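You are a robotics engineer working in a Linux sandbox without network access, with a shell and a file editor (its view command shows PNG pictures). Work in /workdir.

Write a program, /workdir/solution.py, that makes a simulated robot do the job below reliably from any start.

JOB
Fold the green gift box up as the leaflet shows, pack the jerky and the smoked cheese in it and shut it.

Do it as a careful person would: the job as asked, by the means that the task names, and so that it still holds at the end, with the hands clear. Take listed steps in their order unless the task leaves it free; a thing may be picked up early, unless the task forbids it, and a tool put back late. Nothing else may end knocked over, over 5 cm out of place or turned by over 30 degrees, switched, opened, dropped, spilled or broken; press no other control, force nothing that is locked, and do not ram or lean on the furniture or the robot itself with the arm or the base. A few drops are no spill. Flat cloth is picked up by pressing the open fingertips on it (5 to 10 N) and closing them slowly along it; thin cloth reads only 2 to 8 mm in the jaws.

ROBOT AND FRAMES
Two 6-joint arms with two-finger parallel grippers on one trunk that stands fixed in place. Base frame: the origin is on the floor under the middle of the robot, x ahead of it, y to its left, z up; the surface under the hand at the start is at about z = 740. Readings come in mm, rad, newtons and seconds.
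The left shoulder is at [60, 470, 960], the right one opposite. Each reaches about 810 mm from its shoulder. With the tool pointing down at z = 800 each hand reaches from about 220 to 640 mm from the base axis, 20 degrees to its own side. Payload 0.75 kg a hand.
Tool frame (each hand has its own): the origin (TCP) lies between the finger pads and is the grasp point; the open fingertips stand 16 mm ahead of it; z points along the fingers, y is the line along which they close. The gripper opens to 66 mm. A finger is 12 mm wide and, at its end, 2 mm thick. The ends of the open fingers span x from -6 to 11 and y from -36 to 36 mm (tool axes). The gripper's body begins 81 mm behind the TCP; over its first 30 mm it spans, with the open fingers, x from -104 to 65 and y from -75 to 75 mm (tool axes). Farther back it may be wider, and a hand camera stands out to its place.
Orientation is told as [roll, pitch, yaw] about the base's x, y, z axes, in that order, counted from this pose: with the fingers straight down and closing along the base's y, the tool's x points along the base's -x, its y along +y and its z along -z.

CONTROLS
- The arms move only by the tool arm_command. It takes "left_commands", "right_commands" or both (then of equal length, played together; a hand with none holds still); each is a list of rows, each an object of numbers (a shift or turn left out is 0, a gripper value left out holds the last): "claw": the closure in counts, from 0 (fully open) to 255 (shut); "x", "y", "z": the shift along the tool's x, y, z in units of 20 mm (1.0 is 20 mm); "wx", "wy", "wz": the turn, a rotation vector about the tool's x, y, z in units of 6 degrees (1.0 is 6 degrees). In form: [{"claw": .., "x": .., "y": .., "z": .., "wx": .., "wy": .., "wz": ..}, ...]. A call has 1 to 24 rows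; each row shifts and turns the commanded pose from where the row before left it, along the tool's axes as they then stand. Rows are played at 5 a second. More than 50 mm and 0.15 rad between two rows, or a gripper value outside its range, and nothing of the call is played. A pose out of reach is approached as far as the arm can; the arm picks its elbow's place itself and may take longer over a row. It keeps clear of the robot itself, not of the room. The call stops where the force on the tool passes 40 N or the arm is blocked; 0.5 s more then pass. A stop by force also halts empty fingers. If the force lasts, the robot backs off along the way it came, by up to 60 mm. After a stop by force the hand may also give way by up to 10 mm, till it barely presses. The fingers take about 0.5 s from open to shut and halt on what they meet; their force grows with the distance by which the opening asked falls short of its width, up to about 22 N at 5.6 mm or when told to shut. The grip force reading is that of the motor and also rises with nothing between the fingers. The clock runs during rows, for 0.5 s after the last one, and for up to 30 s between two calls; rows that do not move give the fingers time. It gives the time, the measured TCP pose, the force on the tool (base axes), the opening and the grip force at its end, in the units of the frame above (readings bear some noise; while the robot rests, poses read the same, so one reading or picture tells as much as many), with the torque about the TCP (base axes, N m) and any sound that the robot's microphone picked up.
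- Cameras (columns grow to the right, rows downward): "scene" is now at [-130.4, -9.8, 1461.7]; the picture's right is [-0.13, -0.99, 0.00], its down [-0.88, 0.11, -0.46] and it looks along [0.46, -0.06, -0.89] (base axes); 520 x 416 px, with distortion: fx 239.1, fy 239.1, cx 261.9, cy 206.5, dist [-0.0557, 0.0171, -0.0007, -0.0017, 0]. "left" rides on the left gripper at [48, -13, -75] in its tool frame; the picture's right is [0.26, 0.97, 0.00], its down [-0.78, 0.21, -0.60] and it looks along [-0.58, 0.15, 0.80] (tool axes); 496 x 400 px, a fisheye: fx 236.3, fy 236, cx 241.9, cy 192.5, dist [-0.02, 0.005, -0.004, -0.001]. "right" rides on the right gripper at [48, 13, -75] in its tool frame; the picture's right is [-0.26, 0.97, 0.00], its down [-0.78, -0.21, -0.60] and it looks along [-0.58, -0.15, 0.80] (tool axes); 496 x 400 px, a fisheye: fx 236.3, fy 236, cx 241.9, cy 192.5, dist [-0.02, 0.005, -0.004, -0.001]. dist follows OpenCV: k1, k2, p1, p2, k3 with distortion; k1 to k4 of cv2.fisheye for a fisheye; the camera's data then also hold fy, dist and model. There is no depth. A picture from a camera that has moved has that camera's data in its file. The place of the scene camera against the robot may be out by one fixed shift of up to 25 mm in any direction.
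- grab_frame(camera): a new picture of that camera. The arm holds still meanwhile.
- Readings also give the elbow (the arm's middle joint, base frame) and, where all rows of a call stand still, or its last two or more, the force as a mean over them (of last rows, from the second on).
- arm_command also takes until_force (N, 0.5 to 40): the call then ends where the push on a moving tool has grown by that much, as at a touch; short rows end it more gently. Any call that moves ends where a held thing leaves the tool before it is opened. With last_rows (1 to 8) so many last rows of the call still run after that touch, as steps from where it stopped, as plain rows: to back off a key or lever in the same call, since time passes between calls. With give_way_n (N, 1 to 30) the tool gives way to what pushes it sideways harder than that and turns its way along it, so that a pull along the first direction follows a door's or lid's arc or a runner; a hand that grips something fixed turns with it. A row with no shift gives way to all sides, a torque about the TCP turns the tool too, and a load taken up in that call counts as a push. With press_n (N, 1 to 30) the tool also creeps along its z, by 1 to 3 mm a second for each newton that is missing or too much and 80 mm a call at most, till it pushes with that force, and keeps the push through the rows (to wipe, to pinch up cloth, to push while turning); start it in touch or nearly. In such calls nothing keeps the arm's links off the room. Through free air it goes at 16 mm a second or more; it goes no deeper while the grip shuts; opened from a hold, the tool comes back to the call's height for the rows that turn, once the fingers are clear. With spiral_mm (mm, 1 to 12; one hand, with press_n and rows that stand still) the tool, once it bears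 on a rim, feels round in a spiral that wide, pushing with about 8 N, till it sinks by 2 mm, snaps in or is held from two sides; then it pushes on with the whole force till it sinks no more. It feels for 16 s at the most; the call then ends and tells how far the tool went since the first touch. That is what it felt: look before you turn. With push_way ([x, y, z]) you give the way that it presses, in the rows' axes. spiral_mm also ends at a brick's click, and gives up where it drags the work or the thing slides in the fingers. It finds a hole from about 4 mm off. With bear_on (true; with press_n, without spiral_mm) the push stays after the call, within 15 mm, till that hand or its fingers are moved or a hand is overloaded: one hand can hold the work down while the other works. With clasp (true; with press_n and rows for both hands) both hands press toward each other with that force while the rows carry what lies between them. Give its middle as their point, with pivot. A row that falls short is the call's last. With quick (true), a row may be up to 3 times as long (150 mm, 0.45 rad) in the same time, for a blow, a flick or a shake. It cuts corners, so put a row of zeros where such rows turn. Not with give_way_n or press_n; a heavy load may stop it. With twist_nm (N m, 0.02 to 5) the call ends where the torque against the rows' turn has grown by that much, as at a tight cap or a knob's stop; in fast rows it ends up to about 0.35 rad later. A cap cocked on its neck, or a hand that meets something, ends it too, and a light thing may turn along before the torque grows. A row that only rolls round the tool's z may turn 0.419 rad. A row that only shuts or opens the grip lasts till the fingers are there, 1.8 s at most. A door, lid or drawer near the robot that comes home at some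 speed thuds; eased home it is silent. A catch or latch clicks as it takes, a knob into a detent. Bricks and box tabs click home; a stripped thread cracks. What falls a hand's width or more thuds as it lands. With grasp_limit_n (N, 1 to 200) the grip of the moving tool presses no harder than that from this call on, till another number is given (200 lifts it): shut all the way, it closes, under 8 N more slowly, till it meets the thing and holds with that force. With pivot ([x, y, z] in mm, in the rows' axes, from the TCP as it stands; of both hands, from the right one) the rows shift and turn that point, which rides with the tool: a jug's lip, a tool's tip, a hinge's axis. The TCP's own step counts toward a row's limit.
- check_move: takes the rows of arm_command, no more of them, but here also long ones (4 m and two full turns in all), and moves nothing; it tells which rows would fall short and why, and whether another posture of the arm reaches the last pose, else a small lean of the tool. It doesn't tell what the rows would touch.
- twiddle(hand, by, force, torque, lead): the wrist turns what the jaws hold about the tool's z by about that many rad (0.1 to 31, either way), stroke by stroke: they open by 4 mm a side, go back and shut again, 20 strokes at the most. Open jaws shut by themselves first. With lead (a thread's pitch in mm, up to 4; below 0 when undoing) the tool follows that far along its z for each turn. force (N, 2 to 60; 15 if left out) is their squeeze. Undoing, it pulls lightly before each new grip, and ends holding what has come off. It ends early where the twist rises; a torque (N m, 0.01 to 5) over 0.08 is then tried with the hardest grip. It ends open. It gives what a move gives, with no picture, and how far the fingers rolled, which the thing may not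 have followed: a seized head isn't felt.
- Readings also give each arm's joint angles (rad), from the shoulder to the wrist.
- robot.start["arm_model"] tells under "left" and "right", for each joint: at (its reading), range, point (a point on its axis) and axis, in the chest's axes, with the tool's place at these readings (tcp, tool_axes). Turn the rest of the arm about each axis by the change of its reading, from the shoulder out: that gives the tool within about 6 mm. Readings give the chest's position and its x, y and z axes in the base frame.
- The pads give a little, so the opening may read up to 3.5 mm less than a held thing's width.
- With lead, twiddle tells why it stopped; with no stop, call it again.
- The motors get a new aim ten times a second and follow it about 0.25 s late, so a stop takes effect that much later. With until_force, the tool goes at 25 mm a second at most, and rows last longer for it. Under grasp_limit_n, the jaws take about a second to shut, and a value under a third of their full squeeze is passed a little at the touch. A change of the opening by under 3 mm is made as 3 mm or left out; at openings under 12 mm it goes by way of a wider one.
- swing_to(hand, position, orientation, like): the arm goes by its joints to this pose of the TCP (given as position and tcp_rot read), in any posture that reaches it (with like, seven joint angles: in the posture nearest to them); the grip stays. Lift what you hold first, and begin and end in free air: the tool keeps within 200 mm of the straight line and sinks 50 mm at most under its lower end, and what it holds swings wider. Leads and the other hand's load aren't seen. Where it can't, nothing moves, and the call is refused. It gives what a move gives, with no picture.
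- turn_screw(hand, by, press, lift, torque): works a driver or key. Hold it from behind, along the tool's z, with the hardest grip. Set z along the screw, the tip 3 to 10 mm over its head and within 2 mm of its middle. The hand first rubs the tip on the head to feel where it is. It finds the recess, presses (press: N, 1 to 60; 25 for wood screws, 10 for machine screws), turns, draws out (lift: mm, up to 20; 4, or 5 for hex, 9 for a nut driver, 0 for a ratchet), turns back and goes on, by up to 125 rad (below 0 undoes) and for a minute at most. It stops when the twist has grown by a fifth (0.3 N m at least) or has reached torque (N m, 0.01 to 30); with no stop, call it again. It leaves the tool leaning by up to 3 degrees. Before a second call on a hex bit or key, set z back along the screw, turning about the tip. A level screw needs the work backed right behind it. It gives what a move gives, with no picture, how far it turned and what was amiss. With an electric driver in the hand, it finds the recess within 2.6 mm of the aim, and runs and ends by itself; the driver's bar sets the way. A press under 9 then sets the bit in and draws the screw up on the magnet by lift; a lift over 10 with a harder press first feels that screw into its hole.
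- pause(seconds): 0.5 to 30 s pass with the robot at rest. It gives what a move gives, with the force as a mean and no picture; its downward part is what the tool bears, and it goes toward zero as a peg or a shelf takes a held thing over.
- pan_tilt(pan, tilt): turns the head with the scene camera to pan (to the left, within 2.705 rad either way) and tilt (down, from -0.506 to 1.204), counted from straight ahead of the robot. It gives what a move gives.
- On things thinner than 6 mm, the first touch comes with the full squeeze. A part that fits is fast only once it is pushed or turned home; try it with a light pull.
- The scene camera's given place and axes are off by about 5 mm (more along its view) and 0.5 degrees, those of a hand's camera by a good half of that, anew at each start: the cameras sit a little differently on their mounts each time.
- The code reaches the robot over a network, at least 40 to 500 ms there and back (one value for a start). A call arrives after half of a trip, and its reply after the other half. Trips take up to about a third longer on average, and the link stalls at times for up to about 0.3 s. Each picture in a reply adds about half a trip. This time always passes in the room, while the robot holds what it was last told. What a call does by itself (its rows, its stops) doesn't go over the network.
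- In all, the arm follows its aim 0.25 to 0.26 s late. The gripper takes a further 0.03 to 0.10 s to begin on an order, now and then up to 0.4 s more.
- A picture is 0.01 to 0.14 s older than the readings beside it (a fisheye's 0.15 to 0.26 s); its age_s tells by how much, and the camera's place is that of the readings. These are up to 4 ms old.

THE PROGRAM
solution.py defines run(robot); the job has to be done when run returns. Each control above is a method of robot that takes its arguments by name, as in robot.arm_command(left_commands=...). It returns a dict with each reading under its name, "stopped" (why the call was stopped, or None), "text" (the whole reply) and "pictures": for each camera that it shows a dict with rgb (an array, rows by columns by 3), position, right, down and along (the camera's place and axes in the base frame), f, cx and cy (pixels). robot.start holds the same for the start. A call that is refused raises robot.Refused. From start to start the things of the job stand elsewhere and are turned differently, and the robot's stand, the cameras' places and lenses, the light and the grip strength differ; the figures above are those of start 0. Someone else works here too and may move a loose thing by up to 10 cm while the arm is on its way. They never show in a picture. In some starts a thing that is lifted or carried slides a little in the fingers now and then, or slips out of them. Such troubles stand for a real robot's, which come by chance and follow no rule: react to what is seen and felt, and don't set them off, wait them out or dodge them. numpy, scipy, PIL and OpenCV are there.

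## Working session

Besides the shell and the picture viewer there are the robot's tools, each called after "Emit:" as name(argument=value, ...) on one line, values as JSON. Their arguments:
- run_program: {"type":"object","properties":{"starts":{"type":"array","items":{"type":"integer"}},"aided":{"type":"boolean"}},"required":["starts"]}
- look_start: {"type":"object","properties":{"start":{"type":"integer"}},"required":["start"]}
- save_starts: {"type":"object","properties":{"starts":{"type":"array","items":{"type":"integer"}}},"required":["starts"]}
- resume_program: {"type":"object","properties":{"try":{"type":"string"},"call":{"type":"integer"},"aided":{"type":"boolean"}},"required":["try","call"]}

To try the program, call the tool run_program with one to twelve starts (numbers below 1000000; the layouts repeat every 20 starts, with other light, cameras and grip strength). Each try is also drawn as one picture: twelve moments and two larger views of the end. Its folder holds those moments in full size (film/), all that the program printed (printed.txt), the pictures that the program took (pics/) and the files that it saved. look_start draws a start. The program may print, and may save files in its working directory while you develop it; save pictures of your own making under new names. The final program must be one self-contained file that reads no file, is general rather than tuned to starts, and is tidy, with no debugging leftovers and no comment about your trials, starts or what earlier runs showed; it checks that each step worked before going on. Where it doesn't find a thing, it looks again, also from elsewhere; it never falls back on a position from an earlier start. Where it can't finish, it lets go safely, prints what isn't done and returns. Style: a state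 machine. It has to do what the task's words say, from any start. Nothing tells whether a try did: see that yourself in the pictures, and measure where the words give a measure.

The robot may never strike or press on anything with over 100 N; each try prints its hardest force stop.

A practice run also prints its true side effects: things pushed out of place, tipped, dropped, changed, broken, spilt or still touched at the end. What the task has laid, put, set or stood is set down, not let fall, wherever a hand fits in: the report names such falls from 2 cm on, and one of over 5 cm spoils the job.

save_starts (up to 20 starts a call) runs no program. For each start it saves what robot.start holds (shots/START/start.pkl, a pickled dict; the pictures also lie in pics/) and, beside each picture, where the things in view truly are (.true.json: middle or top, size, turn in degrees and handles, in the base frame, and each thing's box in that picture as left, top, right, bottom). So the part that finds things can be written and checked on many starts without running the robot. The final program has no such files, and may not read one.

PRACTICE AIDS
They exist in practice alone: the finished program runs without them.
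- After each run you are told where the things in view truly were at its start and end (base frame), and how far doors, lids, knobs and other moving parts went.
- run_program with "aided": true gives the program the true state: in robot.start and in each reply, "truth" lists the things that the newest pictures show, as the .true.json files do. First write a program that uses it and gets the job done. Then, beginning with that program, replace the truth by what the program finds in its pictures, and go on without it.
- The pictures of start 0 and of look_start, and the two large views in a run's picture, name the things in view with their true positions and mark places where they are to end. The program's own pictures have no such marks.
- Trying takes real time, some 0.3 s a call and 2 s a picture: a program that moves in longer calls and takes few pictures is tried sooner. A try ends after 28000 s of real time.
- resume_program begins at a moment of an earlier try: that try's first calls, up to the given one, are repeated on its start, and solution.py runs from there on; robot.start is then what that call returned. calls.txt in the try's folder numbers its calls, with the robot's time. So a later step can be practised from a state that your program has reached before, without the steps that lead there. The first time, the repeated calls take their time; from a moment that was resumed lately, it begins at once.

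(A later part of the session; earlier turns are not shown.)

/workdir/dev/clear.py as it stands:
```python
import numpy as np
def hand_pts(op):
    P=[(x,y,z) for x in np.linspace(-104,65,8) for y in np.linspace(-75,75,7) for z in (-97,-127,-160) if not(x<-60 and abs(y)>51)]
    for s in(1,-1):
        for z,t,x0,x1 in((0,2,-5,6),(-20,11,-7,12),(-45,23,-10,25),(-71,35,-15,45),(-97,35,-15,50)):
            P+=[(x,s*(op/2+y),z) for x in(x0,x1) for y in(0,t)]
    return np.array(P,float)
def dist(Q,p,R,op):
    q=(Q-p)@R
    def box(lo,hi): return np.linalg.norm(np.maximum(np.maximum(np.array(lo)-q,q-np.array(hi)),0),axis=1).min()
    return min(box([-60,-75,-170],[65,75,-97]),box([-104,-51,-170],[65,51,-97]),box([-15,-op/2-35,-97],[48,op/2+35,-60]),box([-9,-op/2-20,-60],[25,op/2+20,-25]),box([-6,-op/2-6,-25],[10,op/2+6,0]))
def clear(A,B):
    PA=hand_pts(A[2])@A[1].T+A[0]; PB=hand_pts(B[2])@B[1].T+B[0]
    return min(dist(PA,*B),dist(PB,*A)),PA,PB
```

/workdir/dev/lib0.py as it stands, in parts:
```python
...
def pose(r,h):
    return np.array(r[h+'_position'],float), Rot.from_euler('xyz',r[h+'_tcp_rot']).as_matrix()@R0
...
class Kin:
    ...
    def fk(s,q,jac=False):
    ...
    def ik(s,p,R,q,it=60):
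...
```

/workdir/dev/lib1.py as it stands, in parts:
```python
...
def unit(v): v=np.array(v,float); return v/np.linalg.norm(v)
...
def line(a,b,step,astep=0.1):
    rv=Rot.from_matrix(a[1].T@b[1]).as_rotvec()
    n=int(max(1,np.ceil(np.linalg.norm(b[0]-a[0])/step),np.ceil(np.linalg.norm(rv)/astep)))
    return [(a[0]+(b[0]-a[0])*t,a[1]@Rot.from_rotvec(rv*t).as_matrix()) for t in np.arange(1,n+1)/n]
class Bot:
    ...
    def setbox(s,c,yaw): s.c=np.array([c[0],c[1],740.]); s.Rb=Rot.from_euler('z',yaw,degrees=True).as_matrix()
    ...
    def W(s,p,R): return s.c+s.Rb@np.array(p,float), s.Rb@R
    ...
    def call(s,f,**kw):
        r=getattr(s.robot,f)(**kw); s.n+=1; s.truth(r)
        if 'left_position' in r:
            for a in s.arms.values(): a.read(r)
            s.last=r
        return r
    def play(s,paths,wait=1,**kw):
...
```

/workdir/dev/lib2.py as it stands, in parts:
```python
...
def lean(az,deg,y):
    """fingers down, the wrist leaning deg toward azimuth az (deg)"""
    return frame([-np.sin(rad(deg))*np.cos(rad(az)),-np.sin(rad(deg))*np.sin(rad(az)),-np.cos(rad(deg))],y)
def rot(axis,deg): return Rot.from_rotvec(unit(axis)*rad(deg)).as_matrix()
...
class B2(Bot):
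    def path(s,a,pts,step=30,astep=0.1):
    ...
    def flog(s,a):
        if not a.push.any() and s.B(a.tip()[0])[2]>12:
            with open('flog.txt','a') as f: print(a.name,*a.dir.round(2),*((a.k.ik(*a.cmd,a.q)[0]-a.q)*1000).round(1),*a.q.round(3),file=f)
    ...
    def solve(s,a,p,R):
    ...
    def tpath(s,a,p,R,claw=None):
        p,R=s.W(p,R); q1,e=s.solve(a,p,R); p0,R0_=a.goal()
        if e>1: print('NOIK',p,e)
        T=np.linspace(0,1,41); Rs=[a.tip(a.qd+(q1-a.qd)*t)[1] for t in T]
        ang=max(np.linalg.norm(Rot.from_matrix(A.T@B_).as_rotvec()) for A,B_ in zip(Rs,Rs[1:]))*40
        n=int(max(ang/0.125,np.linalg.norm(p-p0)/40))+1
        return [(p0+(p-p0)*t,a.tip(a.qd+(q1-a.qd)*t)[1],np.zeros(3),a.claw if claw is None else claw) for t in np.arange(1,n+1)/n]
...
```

Emit:
resume_program(try="024_start0", call=139, aided=true)

```text
start 0: the program crashed; ended at 367 s after 34 calls; force stops 0; side effects: jerky box is still touched; jerky box front is still touched; jerky box inner is still touched; picture: runs/026_start0/film.png
truly, at the start (base frame, mm): green gift box middle [338.0, 16.0, 741.0], turned 1.0 degrees; jerky middle [381.0, -315.0, 750.0], turned 174.0 degrees; green gift box inside top [338.0, 17.0, 743.0], turned 1.0 degrees; smoked cheese middle [466.0, -228.0, 751.0], turned 161.0 degrees; green gift box left side middle [224.0, 14.0, 741.0], turned to -0.0 degrees (shut 90.0, open 0.0); green gift box back wall middle [336.0, 124.0, 741.0], turned to -0.0 degrees (shut 90.0, open 0.0); green gift box left back ear middle [223.0, 122.0, 741.0], turned to 0.0 degrees (shut 90.0, open 0.0); green gift box front wall middle [339.0, -93.0, 741.0], turned to -0.0 degrees (shut 90.0, open 0.0); green gift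 box left front ear middle [226.0, -93.0, 741.0], turned to -0.0 degrees (shut 90.0, open 0.0); condenser middle [408.0, -513.0, 748.0], turned -90.0 degrees; green gift box wall top middle [340.0, -122.0, 741.0], turned to -0.0 degrees (shut 90.0, open 0.0); breaker points middle [333.0, -513.0, 748.0], turned -90.0 degrees; green gift box right side middle [451.0, 17.0, 741.0], turned to -0.0 degrees (shut 90.0, open 0.0); green gift box inner wall middle [340.0, -152.0, 741.0], turned to -0.0 degrees (shut 90.0, open 0.0); green gift box right back ear middle [449.0, 125.0, 741.0], turned to 0.0 degrees (shut 90.0, open 0.0); green gift box right front ear middle [452.0, -90.0, 741.0], turned to -0.0 degrees (shut 90.0, open 0.0)
truly, at the end (base frame, mm): green gift box middle [335.0, 147.0, 741.0], turned -1.0 degrees; jerky middle [381.0, -315.0, 750.0], turned 174.0 degrees; green gift box inside top [335.0, 149.0, 743.0], turned -1.0 degrees; smoked cheese middle [466.0, -228.0, 751.0], turned 161.0 degrees; green gift box front wall middle [333.0, 53.0, 765.0], turned to 62.1 degrees (shut 90.0, open 0.0); green gift box wall top middle [333.0, 42.0, 792.0], turned to 50.8 degrees (shut 90.0, open 0.0); green gift box back wall middle [338.0, 255.0, 741.0], turned to 0.0 degrees (shut 90.0, open 0.0); green gift box inner wall middle [333.0, 58.0, 816.0], turned to 10.6 degrees (shut 90.0, open 0.0); green gift box right front ear middle [400.0, 62.0, 775.0], turned to 79.6 degrees (shut 90.0, open 0.0); green gift box right back ear middle [404.0, 230.0, 775.0], turned to 78.0 degrees (shut 90.0, open 0.0); green gift box left back ear middle [271.0, 234.0, 775.0], turned to 76.5 degrees (shut 90.0, open 0.0); green gift box left front ear middle [268.0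, 65.0, 775.0], turned to 80.0 degrees (shut 90.0, open 0.0); green gift box right side middle [429.0, 145.0, 767.0], turned to 73.5 degrees (shut 90.0, open 0.0); green gift box left side middle [242.0, 149.0, 767.0], turned to 74.4 degrees (shut 90.0, open 0.0); green gift box lid middle [340.0, 358.0, 741.0], turned to -0.0 degrees (shut 90.0, open 0.0); green gift box right lid wing middle [443.0, 360.0, 742.0], turned to 0.1 degrees (shut 90.0, open 0.0)
truly, parts that move: green gift box left side turns from 90 (shut) to 0 (open) degrees: -0 at the start, -0 to 78.3 on the way, 74.4 at the end; green gift box back wall turns from 90 (shut) to 0 (open) degrees: -0 at the start, -0 to 6.4 on the way, 0 at the end; green gift box left back ear turns from 90 (shut) to 0 (open) degrees: 0 at the start, 0 to 76.6 on the way, 76.5 at the end; green gift box front wall turns from 90 (shut) to 0 (open) degrees: -0 at the start, -0.1 to 62.5 on the way, 62.1 at the end; green gift box left front ear turns from 90 (shut) to 0 (open) degrees: -0 at the start, -0 to 90.9 on the way, 80 at the end; green gift box wall top turns from 90 (shut) to 0 (open) degrees: -0 at the start, -0.1 to 109.1 on the way, 50.8 at the end; green gift box right side turns from 90 (shut) to 0 (open) degrees: -0 at the start, -0 to 76.3 on the way, 73.5 at the end; green gift box inner wall turns from 90 (shut) to 0 (open) degrees: -0 at the start, -0 to 31.5 on the way, 10.6 at the end
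7 15 -4] o66 box[-1 -1  1] y-2 t0 Ls=78 Rs=76 LFe=76 RFe=74 T=60 I=13
MARK hoisted 164
165 pre      r tip[   4.1 -128.2   20.7] e[ 4.1 -2.9 -3.7] F[ 5  7 -2] o66 box[-1 -1  1] y-2 t0 Ls=78 Rs=76 LFe=76 RFe=74 T=60 I=13
166 raise    r tip[  9.1 -95.8  37.8] e[  9.1 -12.4 -12.2] F[ 1 -7 -5] o66 box[1 1 2] y-1 t0 Ls=78 Rs=76 LFe=76 RFe=74 F=24 T=60 I=13
167 raise    r tip[  5.4 -71.8  58.8] e[  5.4  -6.5 -10.2] F[ -6 -16   3] o66 box[1 1 5] y-1 t2 Ls=76 Rs=74 LFe=79 RFe=77 F=56 T=60 I=13
168 over     r tip[  5.3 -78.1  47. ] e[  5.3  -7.7 -11. ] F[ -6 -14   4] o56 box[1 1 2] y-1 t1 Ls=76 Rs=74 LFe=77 RFe=77 F=50 T=71 I=18
169 over     r tip[  5.7 -71.8  40.9] e[ 5.7 -5.5 -1.8] F[ -9 -21  10] o56 box[1 1 1] y-1 t0 Ls=75 Rs=73 LFe=80 RFe=82 F=56 T=75 I=18
170 over     r tip[  6.2 -66.5  39. ] e[6.2 0.  8.1] F[ -9 -19  14] o56 box[1 1 1] y-1 t0 Ls=75 Rs=74 LFe=91 RFe=93 F=62 T=74 I=20
171 over     r tip[  6.8 -68.4  27.8] e[6.8 1.1 5.6] F[-2 -6  8] o51 box[1 1 1] y-1 t0 Ls=76 Rs=74 LFe=85 RFe=87 F=60 T=74 I=20
172 over     r tip[  7.  -78.5  18. ] e[ 7.  -4.7  0.5] F[ -8 -20   8] o46 box[1 1 1] y-1 t0 Ls=76 Rs=75 LFe=78 RFe=78 F=54 T=74 I=20
STOP stopped in row 3 (right hand): the held thing left the tool; the commanded pose is now the measured one
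173 over     r tip[  8.2 -86.4  10.8] e[0. 0. 0.] F[ -8 -17   1] o24 box[1 1 1] y-1 t0 Ls=74 Rs=74 LFe=80 RFe=80 F=62 T=51 I=11
Traceback (most recent call last):
  File "solution.py", line 10, in run
    b.curl(R,0); b.look('right'); b.mark('rolled')
    ~~~~~~^^^^^
  File "/workdir/dev/lib2.py", line 157, in curl
    s.go(a,[C(o[1],o[2],ln,g,1 if T<50 else 0)],step=6); s.show('over',a)
    ~~~~^^^^^^^^^^^^^^^^^^^^^^^^^^^^^^^^^^^^^^^^^^^^^^^
  File "/workdir/dev/lib2.py", line 20, in go
    r=s.play({a:s.path(a,pts,step,astep)},wait,**kw); s.flog(a); return r
  File "/workdir/dev/lib1.py", line 70, in play
    for a,P in paths.items(): rows[a.name+'_commands'].append(a.row(*P[j]) if j<len(P) else {})
                                                              ~~~~~^^^^^^^
  File "/workdir/dev/lib1.py", line 24, in row
    if e>8: raise RuntimeError(f'UNREACH {s.name} {p} {e}')
            ^^^^^^^^^^^^^^^^^^^^^^^^^^^^^^^^^^^^^^^^^^^^^^^
RuntimeError: UNREACH right [332.6  68.4 754.7] 13.336096491753775
```

```bash
cd /workdir && head -16 runs/026_start0/printed.txt
```

```text
145 hold     l tip[  -0.7 -101.8    3.5] e[-0.7 -0.8 -0.5] F[ 3 -2 12] o0 box[-1  1  2] y-1 t0 Ls=78 Rs=76 LFe=76 RFe=74 I=9
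147 pre      r tip[   4.3 -195.5   10.4] e[ 4.3 -2.1  0.8] F[-4 -9  9] o24 box[0 0 2] y-1 t0 Ls=78 Rs=76 LFe=76 RFe=74 I=9
148 plough   r tip[  10.1 -177.5   10.6] e[10.1 -3.2  1.1] F[-1 -6  5] o24 box[0 0 2] y-1 t0 Ls=78 Rs=76 LFe=76 RFe=74 I=9
149 plough   r tip[   3.6 -138.5   43. ] e[ 3.6 -4.6 -3.5] F[ -5 -14   5] o25 box[0 0 2] y-1 t0 Ls=78 Rs=76 LFe=76 RFe=74 T=39 I=32
CLEAR call 150 hands 0 table 45
151 plough   r tip[   4.5 -109.7   34.3] e[ 4.5 -4.7 -0.2] F[ -9 -23  18] o30 box[2 2 2] y-1 t0 Ls=78 Rs=76 LFe=76 RFe=74 T=109 I=4
CLEAR call 152 hands 7 table 45
152 back     r tip[   2.3 -184.5   65.6] e[ 2.3 -2.1 -2.5] F[ 5  7 -5] o24 box[2 2 2] y-1 t0 Ls=78 Rs=76 LFe=76 RFe=74 T=54 I=12
158 hold     l tip[ 1.6 58.2  7. ] e[ 1.6 -1.8  1. ] F[-1  1 12] o0 box[0 0 1] y-1 t0 Ls=78 Rs=76 LFe=76 RFe=74 T=54 I=12
MARK hooked 158
161 pinch    r tip[   3.  -139.1   17.7] e[ 3.   5.3 -1.5] F[-2 -4  2] o2 box[ 0 -1  1] y-1 t0 Ls=78 Rs=76 LFe=76 RFe=74 T=59 I=19
162 hoist    r tip[   2.4 -130.7   53.6] e[ 2.4 -6.8 -8.1] F[-10 -20   0] o2 box[-1 -1 10] y-2 t6 Ls=78 Rs=76 LFe=76 RFe=74 F=12 T=62 I=12
164 open     r tip[   3.3 -140.7   35.3] e[ 3.3 -3.8 -6.6] F[ 7 15 -4] o66 box[-1 -1  1] y-2 t0 Ls=78 Rs=76 LFe=76 RFe=74 T=60 I=13
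MARK hoisted 164
165 pre      r tip[   4.1 -128.2   20.7] e[ 4.1 -2.9 -3.7] F[ 5  7 -2] o66 box[-1 -1  1] y-2 t0 Ls=78 Rs=76 LFe=76 RFe=74 T=60 I=13
166 raise    r tip[  9.1 -95.8  37.8] e[  9.1 -12.4 -12.2] F[ 1 -7 -5] o66 box[1 1 2] y-1 t0 Ls=78 Rs=76 LFe=76 RFe=74 F=24 T=60 I=13
```

```bash
cd /workdir && cat runs/*/flog.txt | wc -l; cat > dev/an8.py <<'E'
import sys,glob; sys.path.insert(0,'/workdir/dev')
from lib1 import *
st=pickle.load(open('shots/0/start.pkl','rb'))
D=[l.split() for f in sorted(glob.glob('runs/*/flog.txt')) for l in open(f)]
import cv2
im=np.full((600,1500,3),255,np.uint8)
for r,h in enumerate(('left','right')):
    k=Kin(st['arm_model'][h]); A=np.array([d[1:] for d in D if d[0]==h],float)
    G=[]
    for q in A[:,12:]:
        p,R,J,P=k.fk(q,True); c=p-100*R[:,2]; G.append([np.cross(J[3:,j],c-P[j])[2] for j in range(6)])
    G=np.array(G)
    for j in range(6):
        m=np.abs(A[:,j])>0.99; X=np.c_[np.ones(m.sum()),G[m,j]/100,A[m,j],A[m,j]*np.abs(G[m,j])/100]
        c=np.linalg.lstsq(X,A[m,6+j],rcond=1e-3)[0]; print(h,j,m.sum(),c,np.median(np.abs(X@c-A[m,6+j])).round(1))
        for g,e,d in zip(G[:,j],A[:,6+j],A[:,j]): cv2.circle(im,(int(j*250+125+g/5),int(r*300+150-e*4)),2,(0,0,255) if d>.99 else (255,0,0) if d<-.99 else (0,160,0),-1)
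        cv2.line(im,(j*250,r*300+150),(j*250+240,r*300+150),(0,0,0))
cv2.imwrite('v.png',im)
E
python3 dev/an8.py
```

```text
153
left 0 91 [4.7 0.  1.3 0. ] 4.7
left 1 96 [28.3  5.6 15.7  0.9] 9.9
left 2 83 [-57.8 -15.4  59.5 -13.6] 19.4
left 3 40 [ -0.8 -43.9  12.2 -34.8] 5.8
left 4 94 [  -4.1 1090.9  -12.3 1207.1] 14.6
left 5 79 [-6.8 -0.   9.4  0. ] 11.5
right 0 51 [1.9 0.  2.7 0. ] 2.6
right 1 54 [16.9  6.  -3.6  3.7] 4.7
right 2 47 [-43.4 -18.8  22.7  -5.6] 5.6
right 3 53 [ 16.2  18.7   4.7 -11.9] 6.9
right 4 55 [-2.7 13.3 -5.9 18.3] 4.6
right 5 53 [-8.3  0.   5.7  0. ] 6.7
```

View /workdir/v.png

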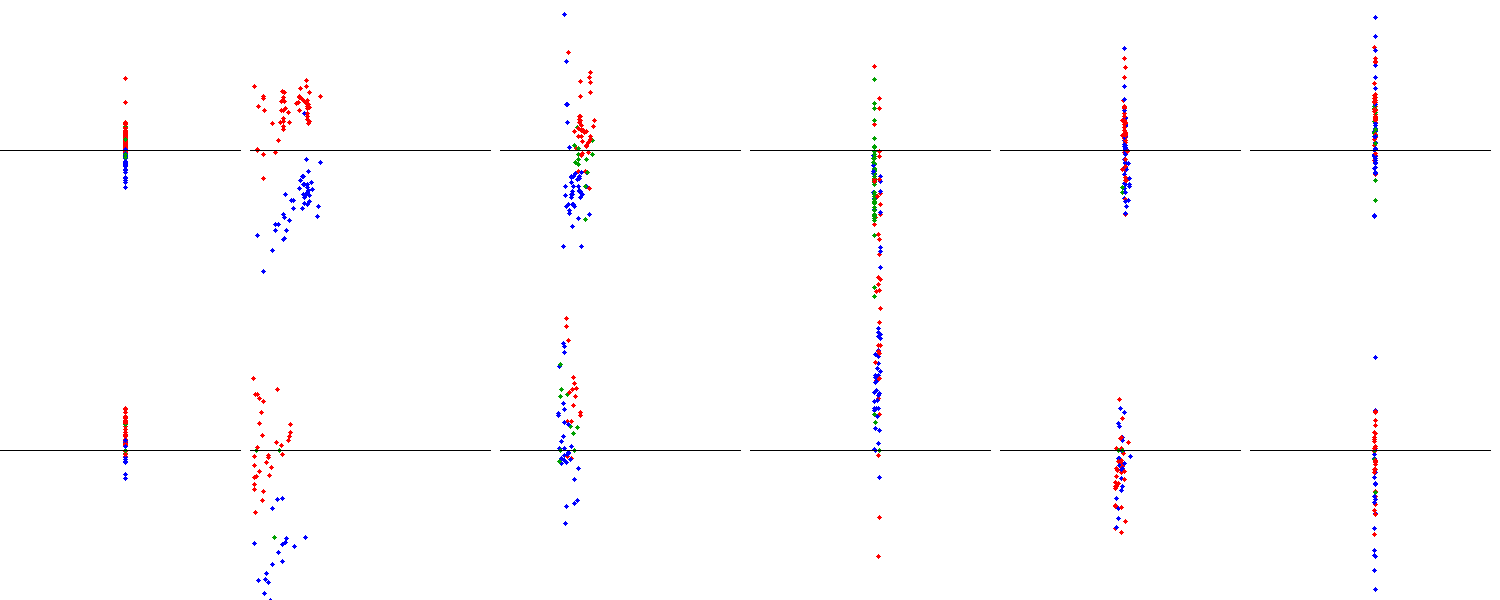

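```bash
cd /workdir && cp solution.py dev/stage_front.py && cat > solution.py <<'E'
import sys; sys.path.insert(0,'/workdir/dev')
from lib2 import *
import lib1
def run(robot):
    lib1.FRIC=lib1.FRIC*0
    b=B2(robot,{h:np.zeros(15) for h in('left','right')}); L,R=b.L,b.R; b.setbox([0,0],0); L.bias*=0; R.bias*=0
    rng=np.random.default_rng(1); log=[]
    def pick(a,y):
        while 1:
            p=np.array([rng.uniform(260,400),y,rng.uniform(130,170)]); az=rng.uniform(0,360); ln=rng.uniform(0,40)
            O=lean(az,ln,rot(Z,rng.uniform(0,360))@U)
            if abs(az-180)<140 or ln<15:
                q,e=b.solve(a,*b.W(p,O))
                if e<.1 and abs(q[5])<2.6 and abs(q[3])<1.2 and b.solve(a,*b.W(p+25*unit((p-a.k.pt[0])*[1,1,0]),O))[1]<.1: return p,O
    def rec(k,r): log.append((k,[(a.name,a.k.ik(*a.cmd,a.q)[0],a.q.copy(),a.F.copy()) for a in(L,R)],r['clock']))
    for i,y in enumerate([20,60,100,160,220,300,380,420,340,260,180,100,40]):
        T={L:pick(L,y),R:pick(R,y-380)}
        r=b.play({a:b.tpath(a,*T[a]) for a in T}); rec('far',r)
        if r['stopped']: continue
        for j in range(7):
            P={a:b.path(a,[(T[a][0]+rng.uniform(-12,12,3),Rot.from_rotvec(rng.uniform(-.05,.05,3)).as_matrix()@T[a][1])],step=10) for a in T}
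            r=b.play(P); rec('near',r)
            if j%3==0: rec('pause',b.call('pause',seconds=0.7))
    pickle.dump(log,open('log.pkl','wb'))
E
```

```text
(no output)
```

Emit:
run_program(starts=[0,5], aided=true)

```text
start 0: the program ran to its end; ended at 274 s after 152 calls; force stops 0; side effects: none; picture: runs/027_start0/film.png
truly, at the start (base frame, mm): green gift box middle [338.0, 16.0, 741.0], turned 1.0 degrees; jerky middle [381.0, -315.0, 750.0], turned 174.0 degrees; green gift box inside top [338.0, 17.0, 743.0], turned 1.0 degrees; smoked cheese middle [466.0, -228.0, 751.0], turned 161.0 degrees; green gift box left side middle [224.0, 14.0, 741.0], turned to -0.0 degrees (shut 90.0, open 0.0); green gift box back wall middle [336.0, 124.0, 741.0], turned to -0.0 degrees (shut 90.0, open 0.0); green gift box left back ear middle [223.0, 122.0, 741.0], turned to 0.0 degrees (shut 90.0, open 0.0); green gift box front wall middle [339.0, -93.0, 741.0], turned to -0.0 degrees (shut 90.0, open 0.0); green gift box left front ear middle [226.0, -93.0, 741.0], turned to -0.0 degrees (shut 90.0, open 0.0); condenser middle [408.0, -513.0, 748.0], turned -90.0 degrees; green gift box wall top middle [340.0, -122.0, 741.0], turned to -0.0 degrees (shut 90.0, open 0.0); breaker points middle [333.0, -513.0, 748.0], turned -90.0 degrees; green gift box right side middle [451.0, 17.0, 741.0], turned to -0.0 degrees (shut 90.0, open 0.0); green gift box inner wall middle [340.0, -152.0, 741.0], turned to -0.0 degrees (shut 90.0, open 0.0); green gift box right back ear middle [449.0, 125.0, 741.0], turned to 0.0 degrees (shut 90.0, open 0.0); green gift box right front ear middle [452.0, -90.0, 741.0], turned to -0.0 degrees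 (shut 90.0, open 0.0)
truly, at the end (base frame, mm): green gift box middle [338.0, 16.0, 741.0], turned 1.0 degrees; jerky middle [381.0, -315.0, 750.0], turned 174.0 degrees; green gift box inside top [338.0, 17.0, 743.0], turned 1.0 degrees; smoked cheese middle [466.0, -228.0, 751.0], turned 161.0 degrees; green gift box right side middle [451.0, 17.0, 741.0], turned to -0.0 degrees (shut 90.0, open 0.0); green gift box right back ear middle [449.0, 125.0, 741.0], turned to 0.0 degrees (shut 90.0, open 0.0); green gift box back wall middle [336.0, 124.0, 741.0], turned to -0.0 degrees (shut 90.0, open 0.0); gift box leaflet middle [598.0, 36.0, 873.0], turned -91.0 degrees; green gift box right front ear middle [452.0, -90.0, 741.0], turned to -0.0 degrees (shut 90.0, open 0.0); green gift box front wall middle [339.0, -93.0, 741.0], turned to -0.0 degrees (shut 90.0, open 0.0); breaker points middle [333.0, -513.0, 748.0], turned -90.0 degrees; green gift box left side middle [224.0, 14.0, 741.0], turned to -0.0 degrees (shut 90.0, open 0.0); green gift box wall top middle [340.0, -122.0, 741.0], turned to -0.0 degrees (shut 90.0, open 0.0); condenser middle [408.0, -513.0, 748.0], turned -90.0 degrees; green gift box inner wall middle [340.0, -152.0, 741.0], turned to -0.0 degrees (shut 90.0, open 0.0); green gift box left back ear middle [223.0, 122.0, 741.0], turned to 0.0 degrees (shut 90.0, open 0.0)
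truly, parts that move: green gift box left side turns from 90 (shut) to 0 (open) degrees: -0 at the start, -0 to -0 on the way, -0 at the end; green gift box back wall turns from 90 (shut) to 0 (open) degrees: -0 at the start, -0 to -0 on the way, -0 at the end; green gift box left back ear turns from 90 (shut) to 0 (open) degrees: 0 at the start, 0 to 0 on the way, 0 at the end; green gift box front wall turns from 90 (shut) to 0 (open) degrees: -0 at the start, -0 to -0 on the way, -0 at the end; green gift box left front ear turns from 90 (shut) to 0 (open) degrees: -0 at the start, -0 to -0 on the way, -0 at the end; green gift box wall top turns from 90 (shut) to 0 (open) degrees: -0 at the start, -0 to -0 on the way, -0 at the end; green gift box right side turns from 90 (shut) to 0 (open) degrees: -0 at the start, -0 to -0 on the way, -0 at the end; green gift box inner wall turns from 90 (shut) to 0 (open) degrees: -0 at the start, -0 to -0 on the way, -0 at the end

start 5: the program ran to its end; ended at 327 s after 152 calls; force stops 0; side effects: none; picture: runs/027_start5/film.png
truly, at the start (base frame, mm): green gift box middle [329.0, 157.0, 741.0], turned 3.0 degrees; jerky middle [382.0, -124.0, 750.0], turned 7.0 degrees; green gift box inside top [329.0, 159.0, 743.0], turned 3.0 degrees; smoked cheese middle [379.0, -197.0, 751.0], turned -177.0 degrees; green gift box right back ear middle [436.0, 270.0, 741.0], turned to 0.0 degrees (shut 90.0, open 0.0); green gift box back wall middle [323.0, 265.0, 741.0], turned to -0.0 degrees (shut 90.0, open 0.0); green gift box right lid wing middle [420.0, 376.0, 741.0], turned to 0.0 degrees (shut 90.0, open 0.0); green gift box right side middle [442.0, 163.0, 741.0], turned to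 -0.0 degrees (shut 90.0, open 0.0); green gift box lid middle [318.0, 368.0, 741.0], turned to 0.0 degrees (shut 90.0, open 0.0); green gift box left back ear middle [211.0, 259.0, 741.0], turned to 0.0 degrees (shut 90.0, open 0.0); gift box leaflet middle [695.0, 254.0, 873.0], turned -96.0 degrees; green gift box lid flap middle [313.0, 466.0, 741.0], turned to 0.0 degrees (shut 90.0, open 0.0); green gift box left lid wing middle [216.0, 366.0, 741.0], turned to 0.0 degrees (shut 90.0, open 0.0); green gift box inner wall middle [337.0, -11.0, 741.0], turned to -0.0 degrees (shut 90.0, open 0.0); green gift box right front ear middle [447.0, 55.0, 741.0], turned to -0.0 degrees (shut 90.0, open 0.0); green gift box wall top middle [336.0, 19.0, 741.0], turned to -0.0 degrees (shut 90.0, open 0.0)
truly, at the end (base frame, mm): green gift box middle [329.0, 157.0, 741.0], turned 3.0 degrees; jerky middle [382.0, -124.0, 750.0], turned 7.0 degrees; green gift box inside top [329.0, 159.0, 743.0], turned 3.0 degrees; smoked cheese middle [379.0, -197.0, 751.0], turned -177.0 degrees; green gift box right front ear middle [447.0, 55.0, 741.0], turned to -0.0 degrees (shut 90.0, open 0.0); green gift box front wall middle [334.0, 49.0, 741.0], turned to -0.0 degrees (shut 90.0, open 0.0); green gift box wall top middle [336.0, 19.0, 741.0], turned to -0.0 degrees (shut 90.0, open 0.0); green gift box inner wall middle [337.0, -11.0, 741.0], turned to -0.0 degrees (shut 90.0, open 0.0); breaker points middle [433.0, -413.0, 748.0], turned -90.0 degrees; green gift box right side middle [442.0, 163.0, 741.0], turned to -0.0 degrees (shut 90.0, open 0.0); condenser middle [508.0, -413.0, 748.0], turned -90.0 degrees; green gift box left front ear middle [221.0, 44.0, 741.0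], turned to -0.0 degrees (shut 90.0, open 0.0); breaker plate middle [459.0, -510.0, 749.0], turned -90.0 degrees; green gift box left side middle [216.0, 151.0, 741.0], turned to -0.0 degrees (shut 90.0, open 0.0); green gift box right back ear middle [436.0, 270.0, 741.0], turned to 0.0 degrees (shut 90.0, open 0.0); green gift box back wall middle [323.0, 265.0, 741.0], turned to -0.0 degrees (shut 90.0, open 0.0)
truly, parts that move: green gift box right back ear turns from 90 (shut) to 0 (open) degrees: 0 at the start, 0 to 0 on the way, 0 at the end; green gift box back wall turns from 90 (shut) to 0 (open) degrees: -0 at the start, -0 to -0 on the way, -0 at the end; green gift box right lid wing turns from 90 (shut) to 0 (open) degrees: 0 at the start, 0 to 0 on the way, 0 at the end; green gift box right side turns from 90 (shut) to 0 (open) degrees: -0 at the start, -0 to -0 on the way, -0 at the end; green gift box lid turns from 90 (shut) to 0 (open) degrees: 0 at the start, 0 to 0 on the way, 0 at the end; green gift box left back ear turns from 90 (shut) to 0 (open) degrees: 0 at the start, 0 to 0 on the way, 0 at the end; green gift box lid flap turns from 90 (shut) to 0 (open) degrees: 0 at the start, 0 to 0 on the way, 0 at the end; green gift box left lid wing turns from 90 (shut) to 0 (open) degrees: 0 at the start, 0 to 0 on the way, 0 at the end
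```

```bash
cd /workdir; ls -la --time-style=full-iso runs/027*/ runs/028*/ | grep -E 'log.pkl|printed|calls|runs|solution'
```

```text
runs/027_start0/:
-rw-r--r--  1 agent agent    3250 1970-01-01 00:00:00.000000000 +0000 calls.txt
-rw-r--r--  1 agent agent   64069 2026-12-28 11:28:53.416980871 +0000 log.pkl
-rw-r--r--  1 agent agent       0 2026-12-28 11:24:45.308764617 +0000 printed.txt
-rw-r--r--  1 agent agent    1337 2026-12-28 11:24:44.220232257 +0000 solution.py
runs/027_start5/:
-rw-r--r--  1 agent agent    3259 1970-01-01 00:00:00.000000000 +0000 calls.txt
-rw-r--r--  1 agent agent   64069 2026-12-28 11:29:07.336981351 +0000 log.pkl
-rw-r--r--  1 agent agent       0 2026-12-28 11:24:45.884972340 +0000 printed.txt
-rw-r--r--  1 agent agent    1337 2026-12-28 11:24:44.821439860 +0000 solution.pyls: cannot access 'runs/028*/': No such file or directory
```

```bash
cd /workdir && cat > dev/an9.py <<'E'
import sys,glob; sys.path.insert(0,'/workdir/dev')
from lib1 import *
import cv2
im=np.full((1000,1500,3),255,np.uint8); row=0
for run,s0 in(('027_start0',0),('027_start5',5)):
  st=pickle.load(open(f'shots/{s0}/start.pkl','rb')); log=pickle.load(open(f'runs/{run}/log.pkl','rb'))
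  for r,h in enumerate(('left','right')):
    k=Kin(st['arm_model'][h]); C=np.array([l[1][r][1] for l in log]); Q=np.array([l[1][r][2] for l in log]); K=np.array([l[0] for l in log])
    d=np.diff(Q,axis=0,prepend=Q[:1]); E=(C-Q)*1000
    print(run,h,'creep in pause',np.abs(d[K=='pause']).mean(0)*1000,np.abs(d[K=='pause']).max(0)*1000)
    G=[];X3=[]
    for q in Q:
        p,R,J,P=k.fk(q,True); c=p-100*R[:,2]; G.append([np.cross(J[3:,j],c-P[j])[2] for j in range(6)]); X3.append([[np.cross(J[3:,j],R[:,i])[2] for i in range(3)]+[np.cross(J[3:,j],P[2]-P[j])[2]/100] for j in range(6)])
    G=np.array(G); X3=np.array(X3)
    for j in range(6):
        m=(np.abs(d[:,j])>0.006)&(K=='near'); sg=np.sign(d[:,j]); X=np.c_[np.ones(len(Q)),G[:,j]/100,sg,sg*np.abs(G[:,j])/100][m]
        if j in(0,5): X=X[:,[0,2]]
        c=np.linalg.lstsq(X,E[m,j],rcond=1e-3)[0]; print('  ',j,m.sum(),c,np.std(X@c-E[m,j]).round(1))
        for g,e,s_,kk in zip(G[:,j] if j not in(0,5) else Q[:,j]*150,E[:,j],d[:,j],K): cv2.circle(im,(int(j*250+125+g/(5 if j<3 or j==5 else 1)),int(row*250+125-e*3)),2,(0,0,255) if s_>.006 else (255,0,0) if s_<-.006 else (0,160,0),-1 if kk!='far' else 1)
        cv2.line(im,(j*250,row*250+125),(j*250+240,row*250+125),(0,0,0))
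    row+=1
cv2.imwrite('v.png',im)
E
python3 dev/an9.py
```

```text
027_start0 left creep in pause [0.4 0.5 1.  0.5 1.  0.7] [1.1 1.5 3.7 3.  4.1 3.1]
   0 57 [2.4 4.4] 2.1
   1 60 [8.5 2.2 3.2 1.9] 2.6
   2 73 [-10.7  -2.9  10.9  -1.4] 4.4
   3 81 [-9.3  2.2  2.4 -4.9] 6.8
   4 82 [4.1 7.5 0.7 3.2] 4.2
   5 76 [4.6 4.4] 6.1
027_start0 right creep in pause [0.3 0.5 1.  0.4 0.8 0.5] [0.9 0.8 2.5 2.9 3.3 2.7]
   0 65 [-0.5  4.8] 2.6
   1 64 [18.2  6.7 -0.3  2.6] 3.0
   2 75 [-6.2 -3.6  9.8 -0.5] 5.6
   3 74 [13.9 16.5 -0.9 13.1] 9.0
   4 83 [-3.9 -8.8  2.1 -0.9] 4.8
   5 80 [-6.9  5. ] 9.4
027_start5 left creep in pause [0.4 0.6 1.2 0.7 1.1 0.8] [2.6 2.9 3.1 3.  3.1 3.6]
   0 56 [1.5 5.4] 1.9
   1 61 [20.2  6.2  4.2  1.6] 2.6
   2 69 [ 5.   0.6 15.1 -2.9] 5.0
   3 82 [ 6.   6.6  2.5 -1.1] 6.5
   4 84 [-1.3  4.6  0.8  4.9] 3.8
   5 78 [-0.8  5.3] 4.4
027_start5 right creep in pause [0.5 0.6 1.  0.8 0.6 1.1] [1.8 2.9 4.5 7.4 3.3 9.7]
   0 67 [0.4 4.3] 2.5
   1 63 [22.5  6.7  0.7  2.5] 3.0
   2 82 [-41.2 -16.5   6.5   0.4] 7.6
   3 76 [-7.  -1.2  2.1  2.4] 8.5
   4 83 [-3.6 -6.5  3.  -4.5] 6.0
   5 81 [3.9 5.4] 8.1
```

View /workdir/v.png

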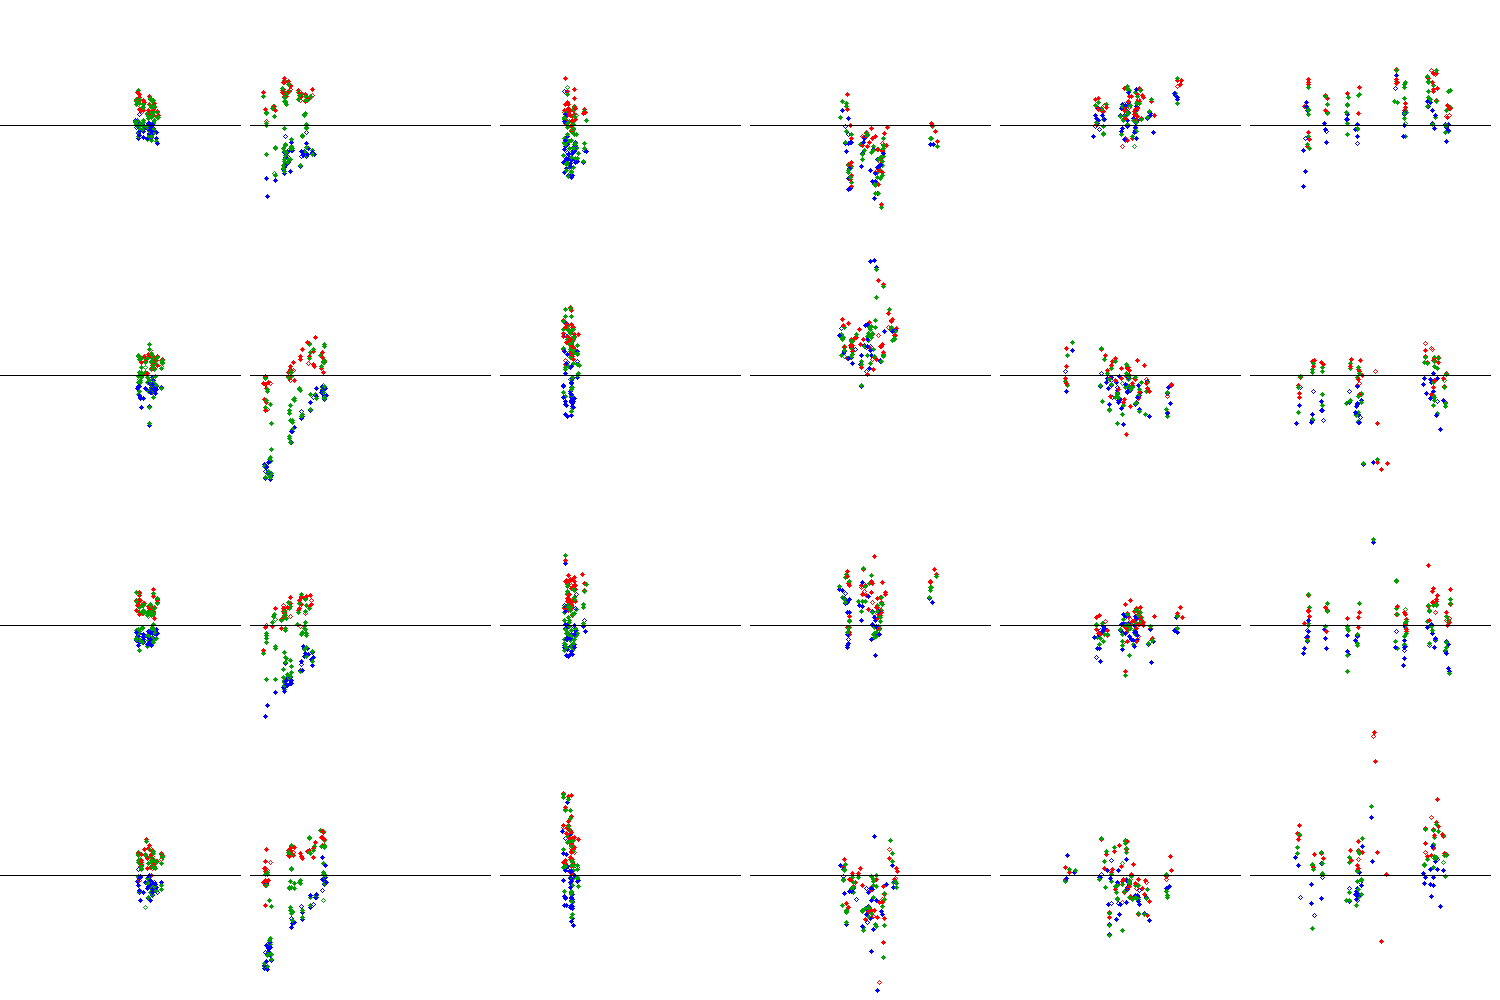

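```bash
cd /workdir && cat > dev/an9.py <<'E'
import sys,glob; sys.path.insert(0,'/workdir/dev')
from lib1 import *
def sk(a): return np.array([[0,-a[2],a[1]],[a[2],0,-a[0]],[-a[1],a[0],0]])
for run,s0 in(('027_start0',0),('027_start5',5)):
  st=pickle.load(open(f'shots/{s0}/start.pkl','rb')); log=pickle.load(open(f'runs/{run}/log.pkl','rb'))
  for r,h in enumerate(('left','right')):
    k=Kin(st['arm_model'][h]); C=np.array([l[1][r][1] for l in log]); Q=np.array([l[1][r][2] for l in log]); K=np.array([l[0] for l in log])
    d=np.diff(Q,axis=0,prepend=Q[:1]); E=(C-Q)*1000; p0=pose(st,h)[0]
    A=[];b=[];Jn=[];I=[]
    for i,q in enumerate(Q):
        if K[i]=='pause': continue
        p,R,J,P=k.fk(q,True); c=p-100*R[:,2]; g=np.array([np.cross(J[3:,j],c-P[j])[2] for j in range(6)])/100
        T=np.eye(6); T[:3,3:]=-sk(p-p0); M=np.linalg.solve(J,T)*np.r_[[1000]*3,[1]*3]; sg=np.sign(d[i])
        ge=np.cross(J[3:,1],P[2]-P[1])[2]/100
        gx=np.array([np.cross(J[3:,j],R[:,0])[2] for j in range(6)])
        for j in range(6):
            if abs(d[i,j])>0.006 and abs(q[4])>0.4:
                e=np.eye(6)[j]; A.append(np.r_[M[j],e*sg[j],(e*g)[1:5],e[1]*ge,(e*sg*abs(g))[1:3],(e*gx)[3:],e[1:3]]); b.append(E[i,j]); Jn.append(j); I.append(i)
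    A=np.array(A);b=np.array(b);Jn=np.array(Jn); c=np.linalg.solve(A.T@A+np.eye(A.shape[1])*.05,A.T@b); res=b-A@c
    print(run,h,'rot0',np.array(st[h+'_tcp_rot'])*1000,'T0',c[:6],'fric',c[6:12],'grav',c[12:17],'lf',c[17:19],'gx',c[19:22],'c',c[22:]); print('   res',np.array([res[Jn==j].std() for j in range(6)]))
    if s0==0 and r==0:
        for j in (2,3,5): print(j,' '.join(f"{K[i][0] if K[i]=='far' else ''}{x:.0f}" for i,x in zip(np.array(I)[Jn==j],res[Jn==j])))
E
python3 dev/an9.py
```

```text
027_start0 left rot0 [21. 11. -5.] T0 [ -0.6  -0.2 -11.9  25.7  14.5  -0.8] fric [4.1 2.6 8.2 2.  1.6 4.4] grav [1.3 4.5 6.7 2.6 5.1] lf [ 2.1 -0.4] gx [ 0.7  0.9 -2.4] c [-2.7  1.1]
   res [1.9 2.5 3.5 2.6 3.  3.4]
2 3 -3 -2 -2 -3 0 f1 -3 -5 -1 -1 2 f1 -3 -3 1 7 1 3 -3 f-1 -5 -0 -1 -7 f-4 -1 -1 -5 -2 0 -2 f-2 3 -3 -4 -3 0 6 -0 -0 f1 0 -0 -1 -2 -0 f-1 4 -3 1 -5 1 0 -3 f4 3 -0 2 -2 2 6 3 f2 -2 1 -0 -1 6 f1 -4 -0 -1 3 -1 4 f14 -9 -3 -2 6 5 6 5
3 -0 3 2 1 -1 -3 f-1 2 8 2 1 -8 4 f-2 -0 -5 -3 -3 1 -4 -5 f2 3 4 0 1 -4 4 f-1 2 2 -1 0 1 2 f-2 0 -4 -1 f-0 -4 -1 3 2 -1 -1 -2 f-1 -0 0 -1 -1 0 f2 3 2 3 -0 2 -2 2 f-1 -5 1 1 3 -2 3 -1 f3 4 1 -1 -2 -0 -0 -0 f-2 -1 -6 3 0 -3 2 2 f-3 -1 -3 -1 1 1 3 -0
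5 -1 -2 -3 -2 -2 4 f4 -7 -7 -13 -2 -1 6 -4 f-2 -0 3 -0 1 1 6 f-5 1 -4 2 -1 5 -3 f5 5 -5 -3 -1 1 1 -3 f4 -3 8 -1 2 -2 -1 f1 4 3 2 3 1 f5 -2 1 4 2 0 -1 -4 f-3 -3 -2 -2 -2 f-1 -6 -2 -4 -5 -0 f-2 1 2 -1 3 -3 3 f2 1 4 2 1 f1 4 3 -1 -2 -2 1 4
027_start0 right rot0 [-5. 18.  2.] T0 [-1.  -0.5 -6.8 -5.1 19.3 -0.4] fric [ 4.5 -1.6  5.9  1.5  1.8  5.3] grav [ 3.3  3.5  8.3 -2.5  1.9] lf [2.9 0.8] gx [-0.4  0.5 -4.8] c [-0.5  1.4]
   res [1.9 2.7 4.5 2.8 4.1 3.7]
027_start5 left rot0 [10. 18. -2.] T0 [-2.8  0.9 -7.7 10.5 19.5 -0. ] fric [5.4 1.7 4.4 2.4 1.7 5. ] grav [1.2 6.7 8.1 2.2 5.1] lf [2.2 1.2] gx [-0.1  0.  -1.8] c [-3.   8.7]
   res [1.7 2.4 3.9 2.8 3.3 3.5]
027_start5 right rot0 [-17.   9.   7.] T0 [ -0.5  -0.5 -10.2 -19.7  12.4  -0.8] fric [4.2 0.2 1.5 2.2 2.2 6.3] grav [ 2.2 -0.6  9.6  6.   3.6] lf [2.6 2.3] gx [-0.1 -0.6 -7.2] c [ -1.3 -12. ]
   res [2.3 3.9 4.4 2.6 3.9 3.8]
```

```bash
cd /workdir && cat > dev/an9.py <<'E'
import sys,glob; sys.path.insert(0,'/workdir/dev')
from lib1 import *
np.set_printoptions(precision=2)
def sk(a): return np.array([[0,-a[2],a[1]],[a[2],0,-a[0]],[-a[1],a[0],0]])
A=[];b=[];Jn=[];n=0;ID=[];QQ=[]
for run,s0 in(('027_start0',0),('027_start5',5)):
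  st=pickle.load(open(f'shots/{s0}/start.pkl','rb')); log=pickle.load(open(f'runs/{run}/log.pkl','rb'))
  for r,h in enumerate(('left','right')):
    k=Kin(st['arm_model'][h]); C=np.array([l[1][r][1] for l in log]); Q=np.array([l[1][r][2] for l in log]); K=np.array([l[0] for l in log])
    d=np.diff(Q,axis=0,prepend=Q[:1]); E=(C-Q)*1000; p0=pose(st,h)[0]; r0=np.array(st[h+'_tcp_rot'])*1000
    print(h,p0,k.pt[:,2],np.array(st[h+'_joint angles']))
    for i,q in enumerate(Q):
        if K[i]=='pause': continue
        p,R,J,P=k.fk(q,True); c=p-100*R[:,2]; g=np.array([np.cross(J[3:,j],c-P[j])[2] for j in range(6)])/100
        T=np.eye(6); T[:3,3:]=-sk(p-p0); M=np.linalg.solve(J,T)*np.r_[[1000]*3,[1]*3]; sg=np.sign(d[i])
        ge=np.cross(J[3:,1],P[2]-P[1])[2]/100
        gx=np.array([np.cross(J[3:,j],R[:,0])[2] for j in range(6)])
        for j in range(6):
            if abs(d[i,j])>0.006 and abs(q[4])>0.4:
                e=np.eye(6)[j]; A.append(np.r_[np.kron(np.eye(4)[n],M[j,:3]),e*sg[j],(e*g)[1:5],e[1]*ge,(e*sg*abs(g))[1:3],(e*gx)[3:]]); b.append(E[i,j]-M[j,3:]@r0); Jn.append(j); ID.append(n); QQ.append((q[j],sg[j],d[i,j]))
    n+=1
A=np.array(A);b=np.array(b);Jn=np.array(Jn);ID=np.array(ID);QQ=np.array(QQ); c=np.linalg.solve(A.T@A+np.eye(A.shape[1])*.05,A.T@b); res=b-A@c
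print('T0',c[:12],'\nfric',c[12:18],'grav',c[18:22],'ge',c[22],'lf',c[23:25],'gx',c[25:])
for n in range(4): print('   res',np.array([res[(Jn==j)&(ID==n)].std() for j in range(6)]),np.array([res[(Jn==j)&(ID==n)].mean() for j in range(6)]),np.array([(res*QQ[:,1])[(Jn==j)&(ID==n)].mean() for j in range(6)]))
for j in range(6):
    m=Jn==j; x=np.abs(QQ[m,2]); y=res[m]*QQ[m,1]; print(j,[(y[(x>a)&(x<c_)].mean().round(1)) for a,c_ in((0,.012),(.012,.03),(.03,.1),(.1,9))])
E
python3 dev/an9.py
```

```text
left [ 287.7   19.8 1049.1] [ 911.9  960.  1173.9 1223.8 1248.8 1144.1] [1.1  0.6  0.   0.72 0.   1.85 1.1 ]
right [ 395.2 -353.9 1051.1] [ 912.   960.  1260.2 1253.9 1250.7 1146. ] [ 0.33 -0.    0.    1.61  0.    1.56  0.33]
left [414.1 278.9 981. ] [ 911.9  960.  1244.  1201.7 1180.6 1075.9] [0.49 0.18 0.   1.6  0.   1.38 0.49]
right [ 280.5  -66.8 1056. ] [ 912.   960.  1216.8 1242.7 1255.7 1151. ] [1.07 0.38 0.   1.06 0.   1.72 1.06]
T0 [-1.77 -0.97 -9.74 -1.09 -0.12 -6.21 -2.69  0.39 -7.13 -2.57  0.58 -8.69] 
fric [4.61 0.16 6.19 2.07 1.81 5.23] grav [2.61 3.   6.74 2.32] ge 2.606642333413032 lf [2.54 0.51] gx [-0.36 -0.29 -1.75]
   res [1.95 2.61 3.77 2.88 3.17 3.71] [-2.57  0.86  0.35 -0.86  0.66  1.75] [-0.3   0.34 -0.73 -0.26 -0.38 -0.83]
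   res [1.98 2.75 4.63 2.87 4.18 3.75] [-1.44 -0.89 -0.27  0.56 -0.65  0.31] [-0.1  -0.58  0.44 -0.41 -0.01  0.12]
   res [1.88 2.44 4.04 2.88 3.28 3.54] [-1.16 -0.31 -0.16  0.96  0.21  0.95] [ 0.78  0.08  0.02  0.44 -0.12 -0.25]
   res [2.54 3.98 4.67 2.89 4.28 4.28] [-4.73  0.27  0.17  0.21  0.38  1.72] [-0.36  0.15  0.3   0.18  0.55  1.01]
0 [np.float64(0.8), np.float64(-0.2), np.float64(-0.1), np.float64(-0.6)]
1 [np.float64(-0.3), np.float64(0.0), np.float64(0.1), np.float64(-0.1)]
2 [np.float64(-0.9), np.float64(-0.3), np.float64(0.1), np.float64(0.6)]
3 [np.float64(-0.4), np.float64(0.4), np.float64(-0.1), np.float64(0.0)]
4 [np.float64(-1.8), np.float64(-0.3), np.float64(0.5), np.float64(0.1)]
5 [np.float64(-1.7), np.float64(-0.6), np.float64(0.5), np.float64(-0.0)]
```

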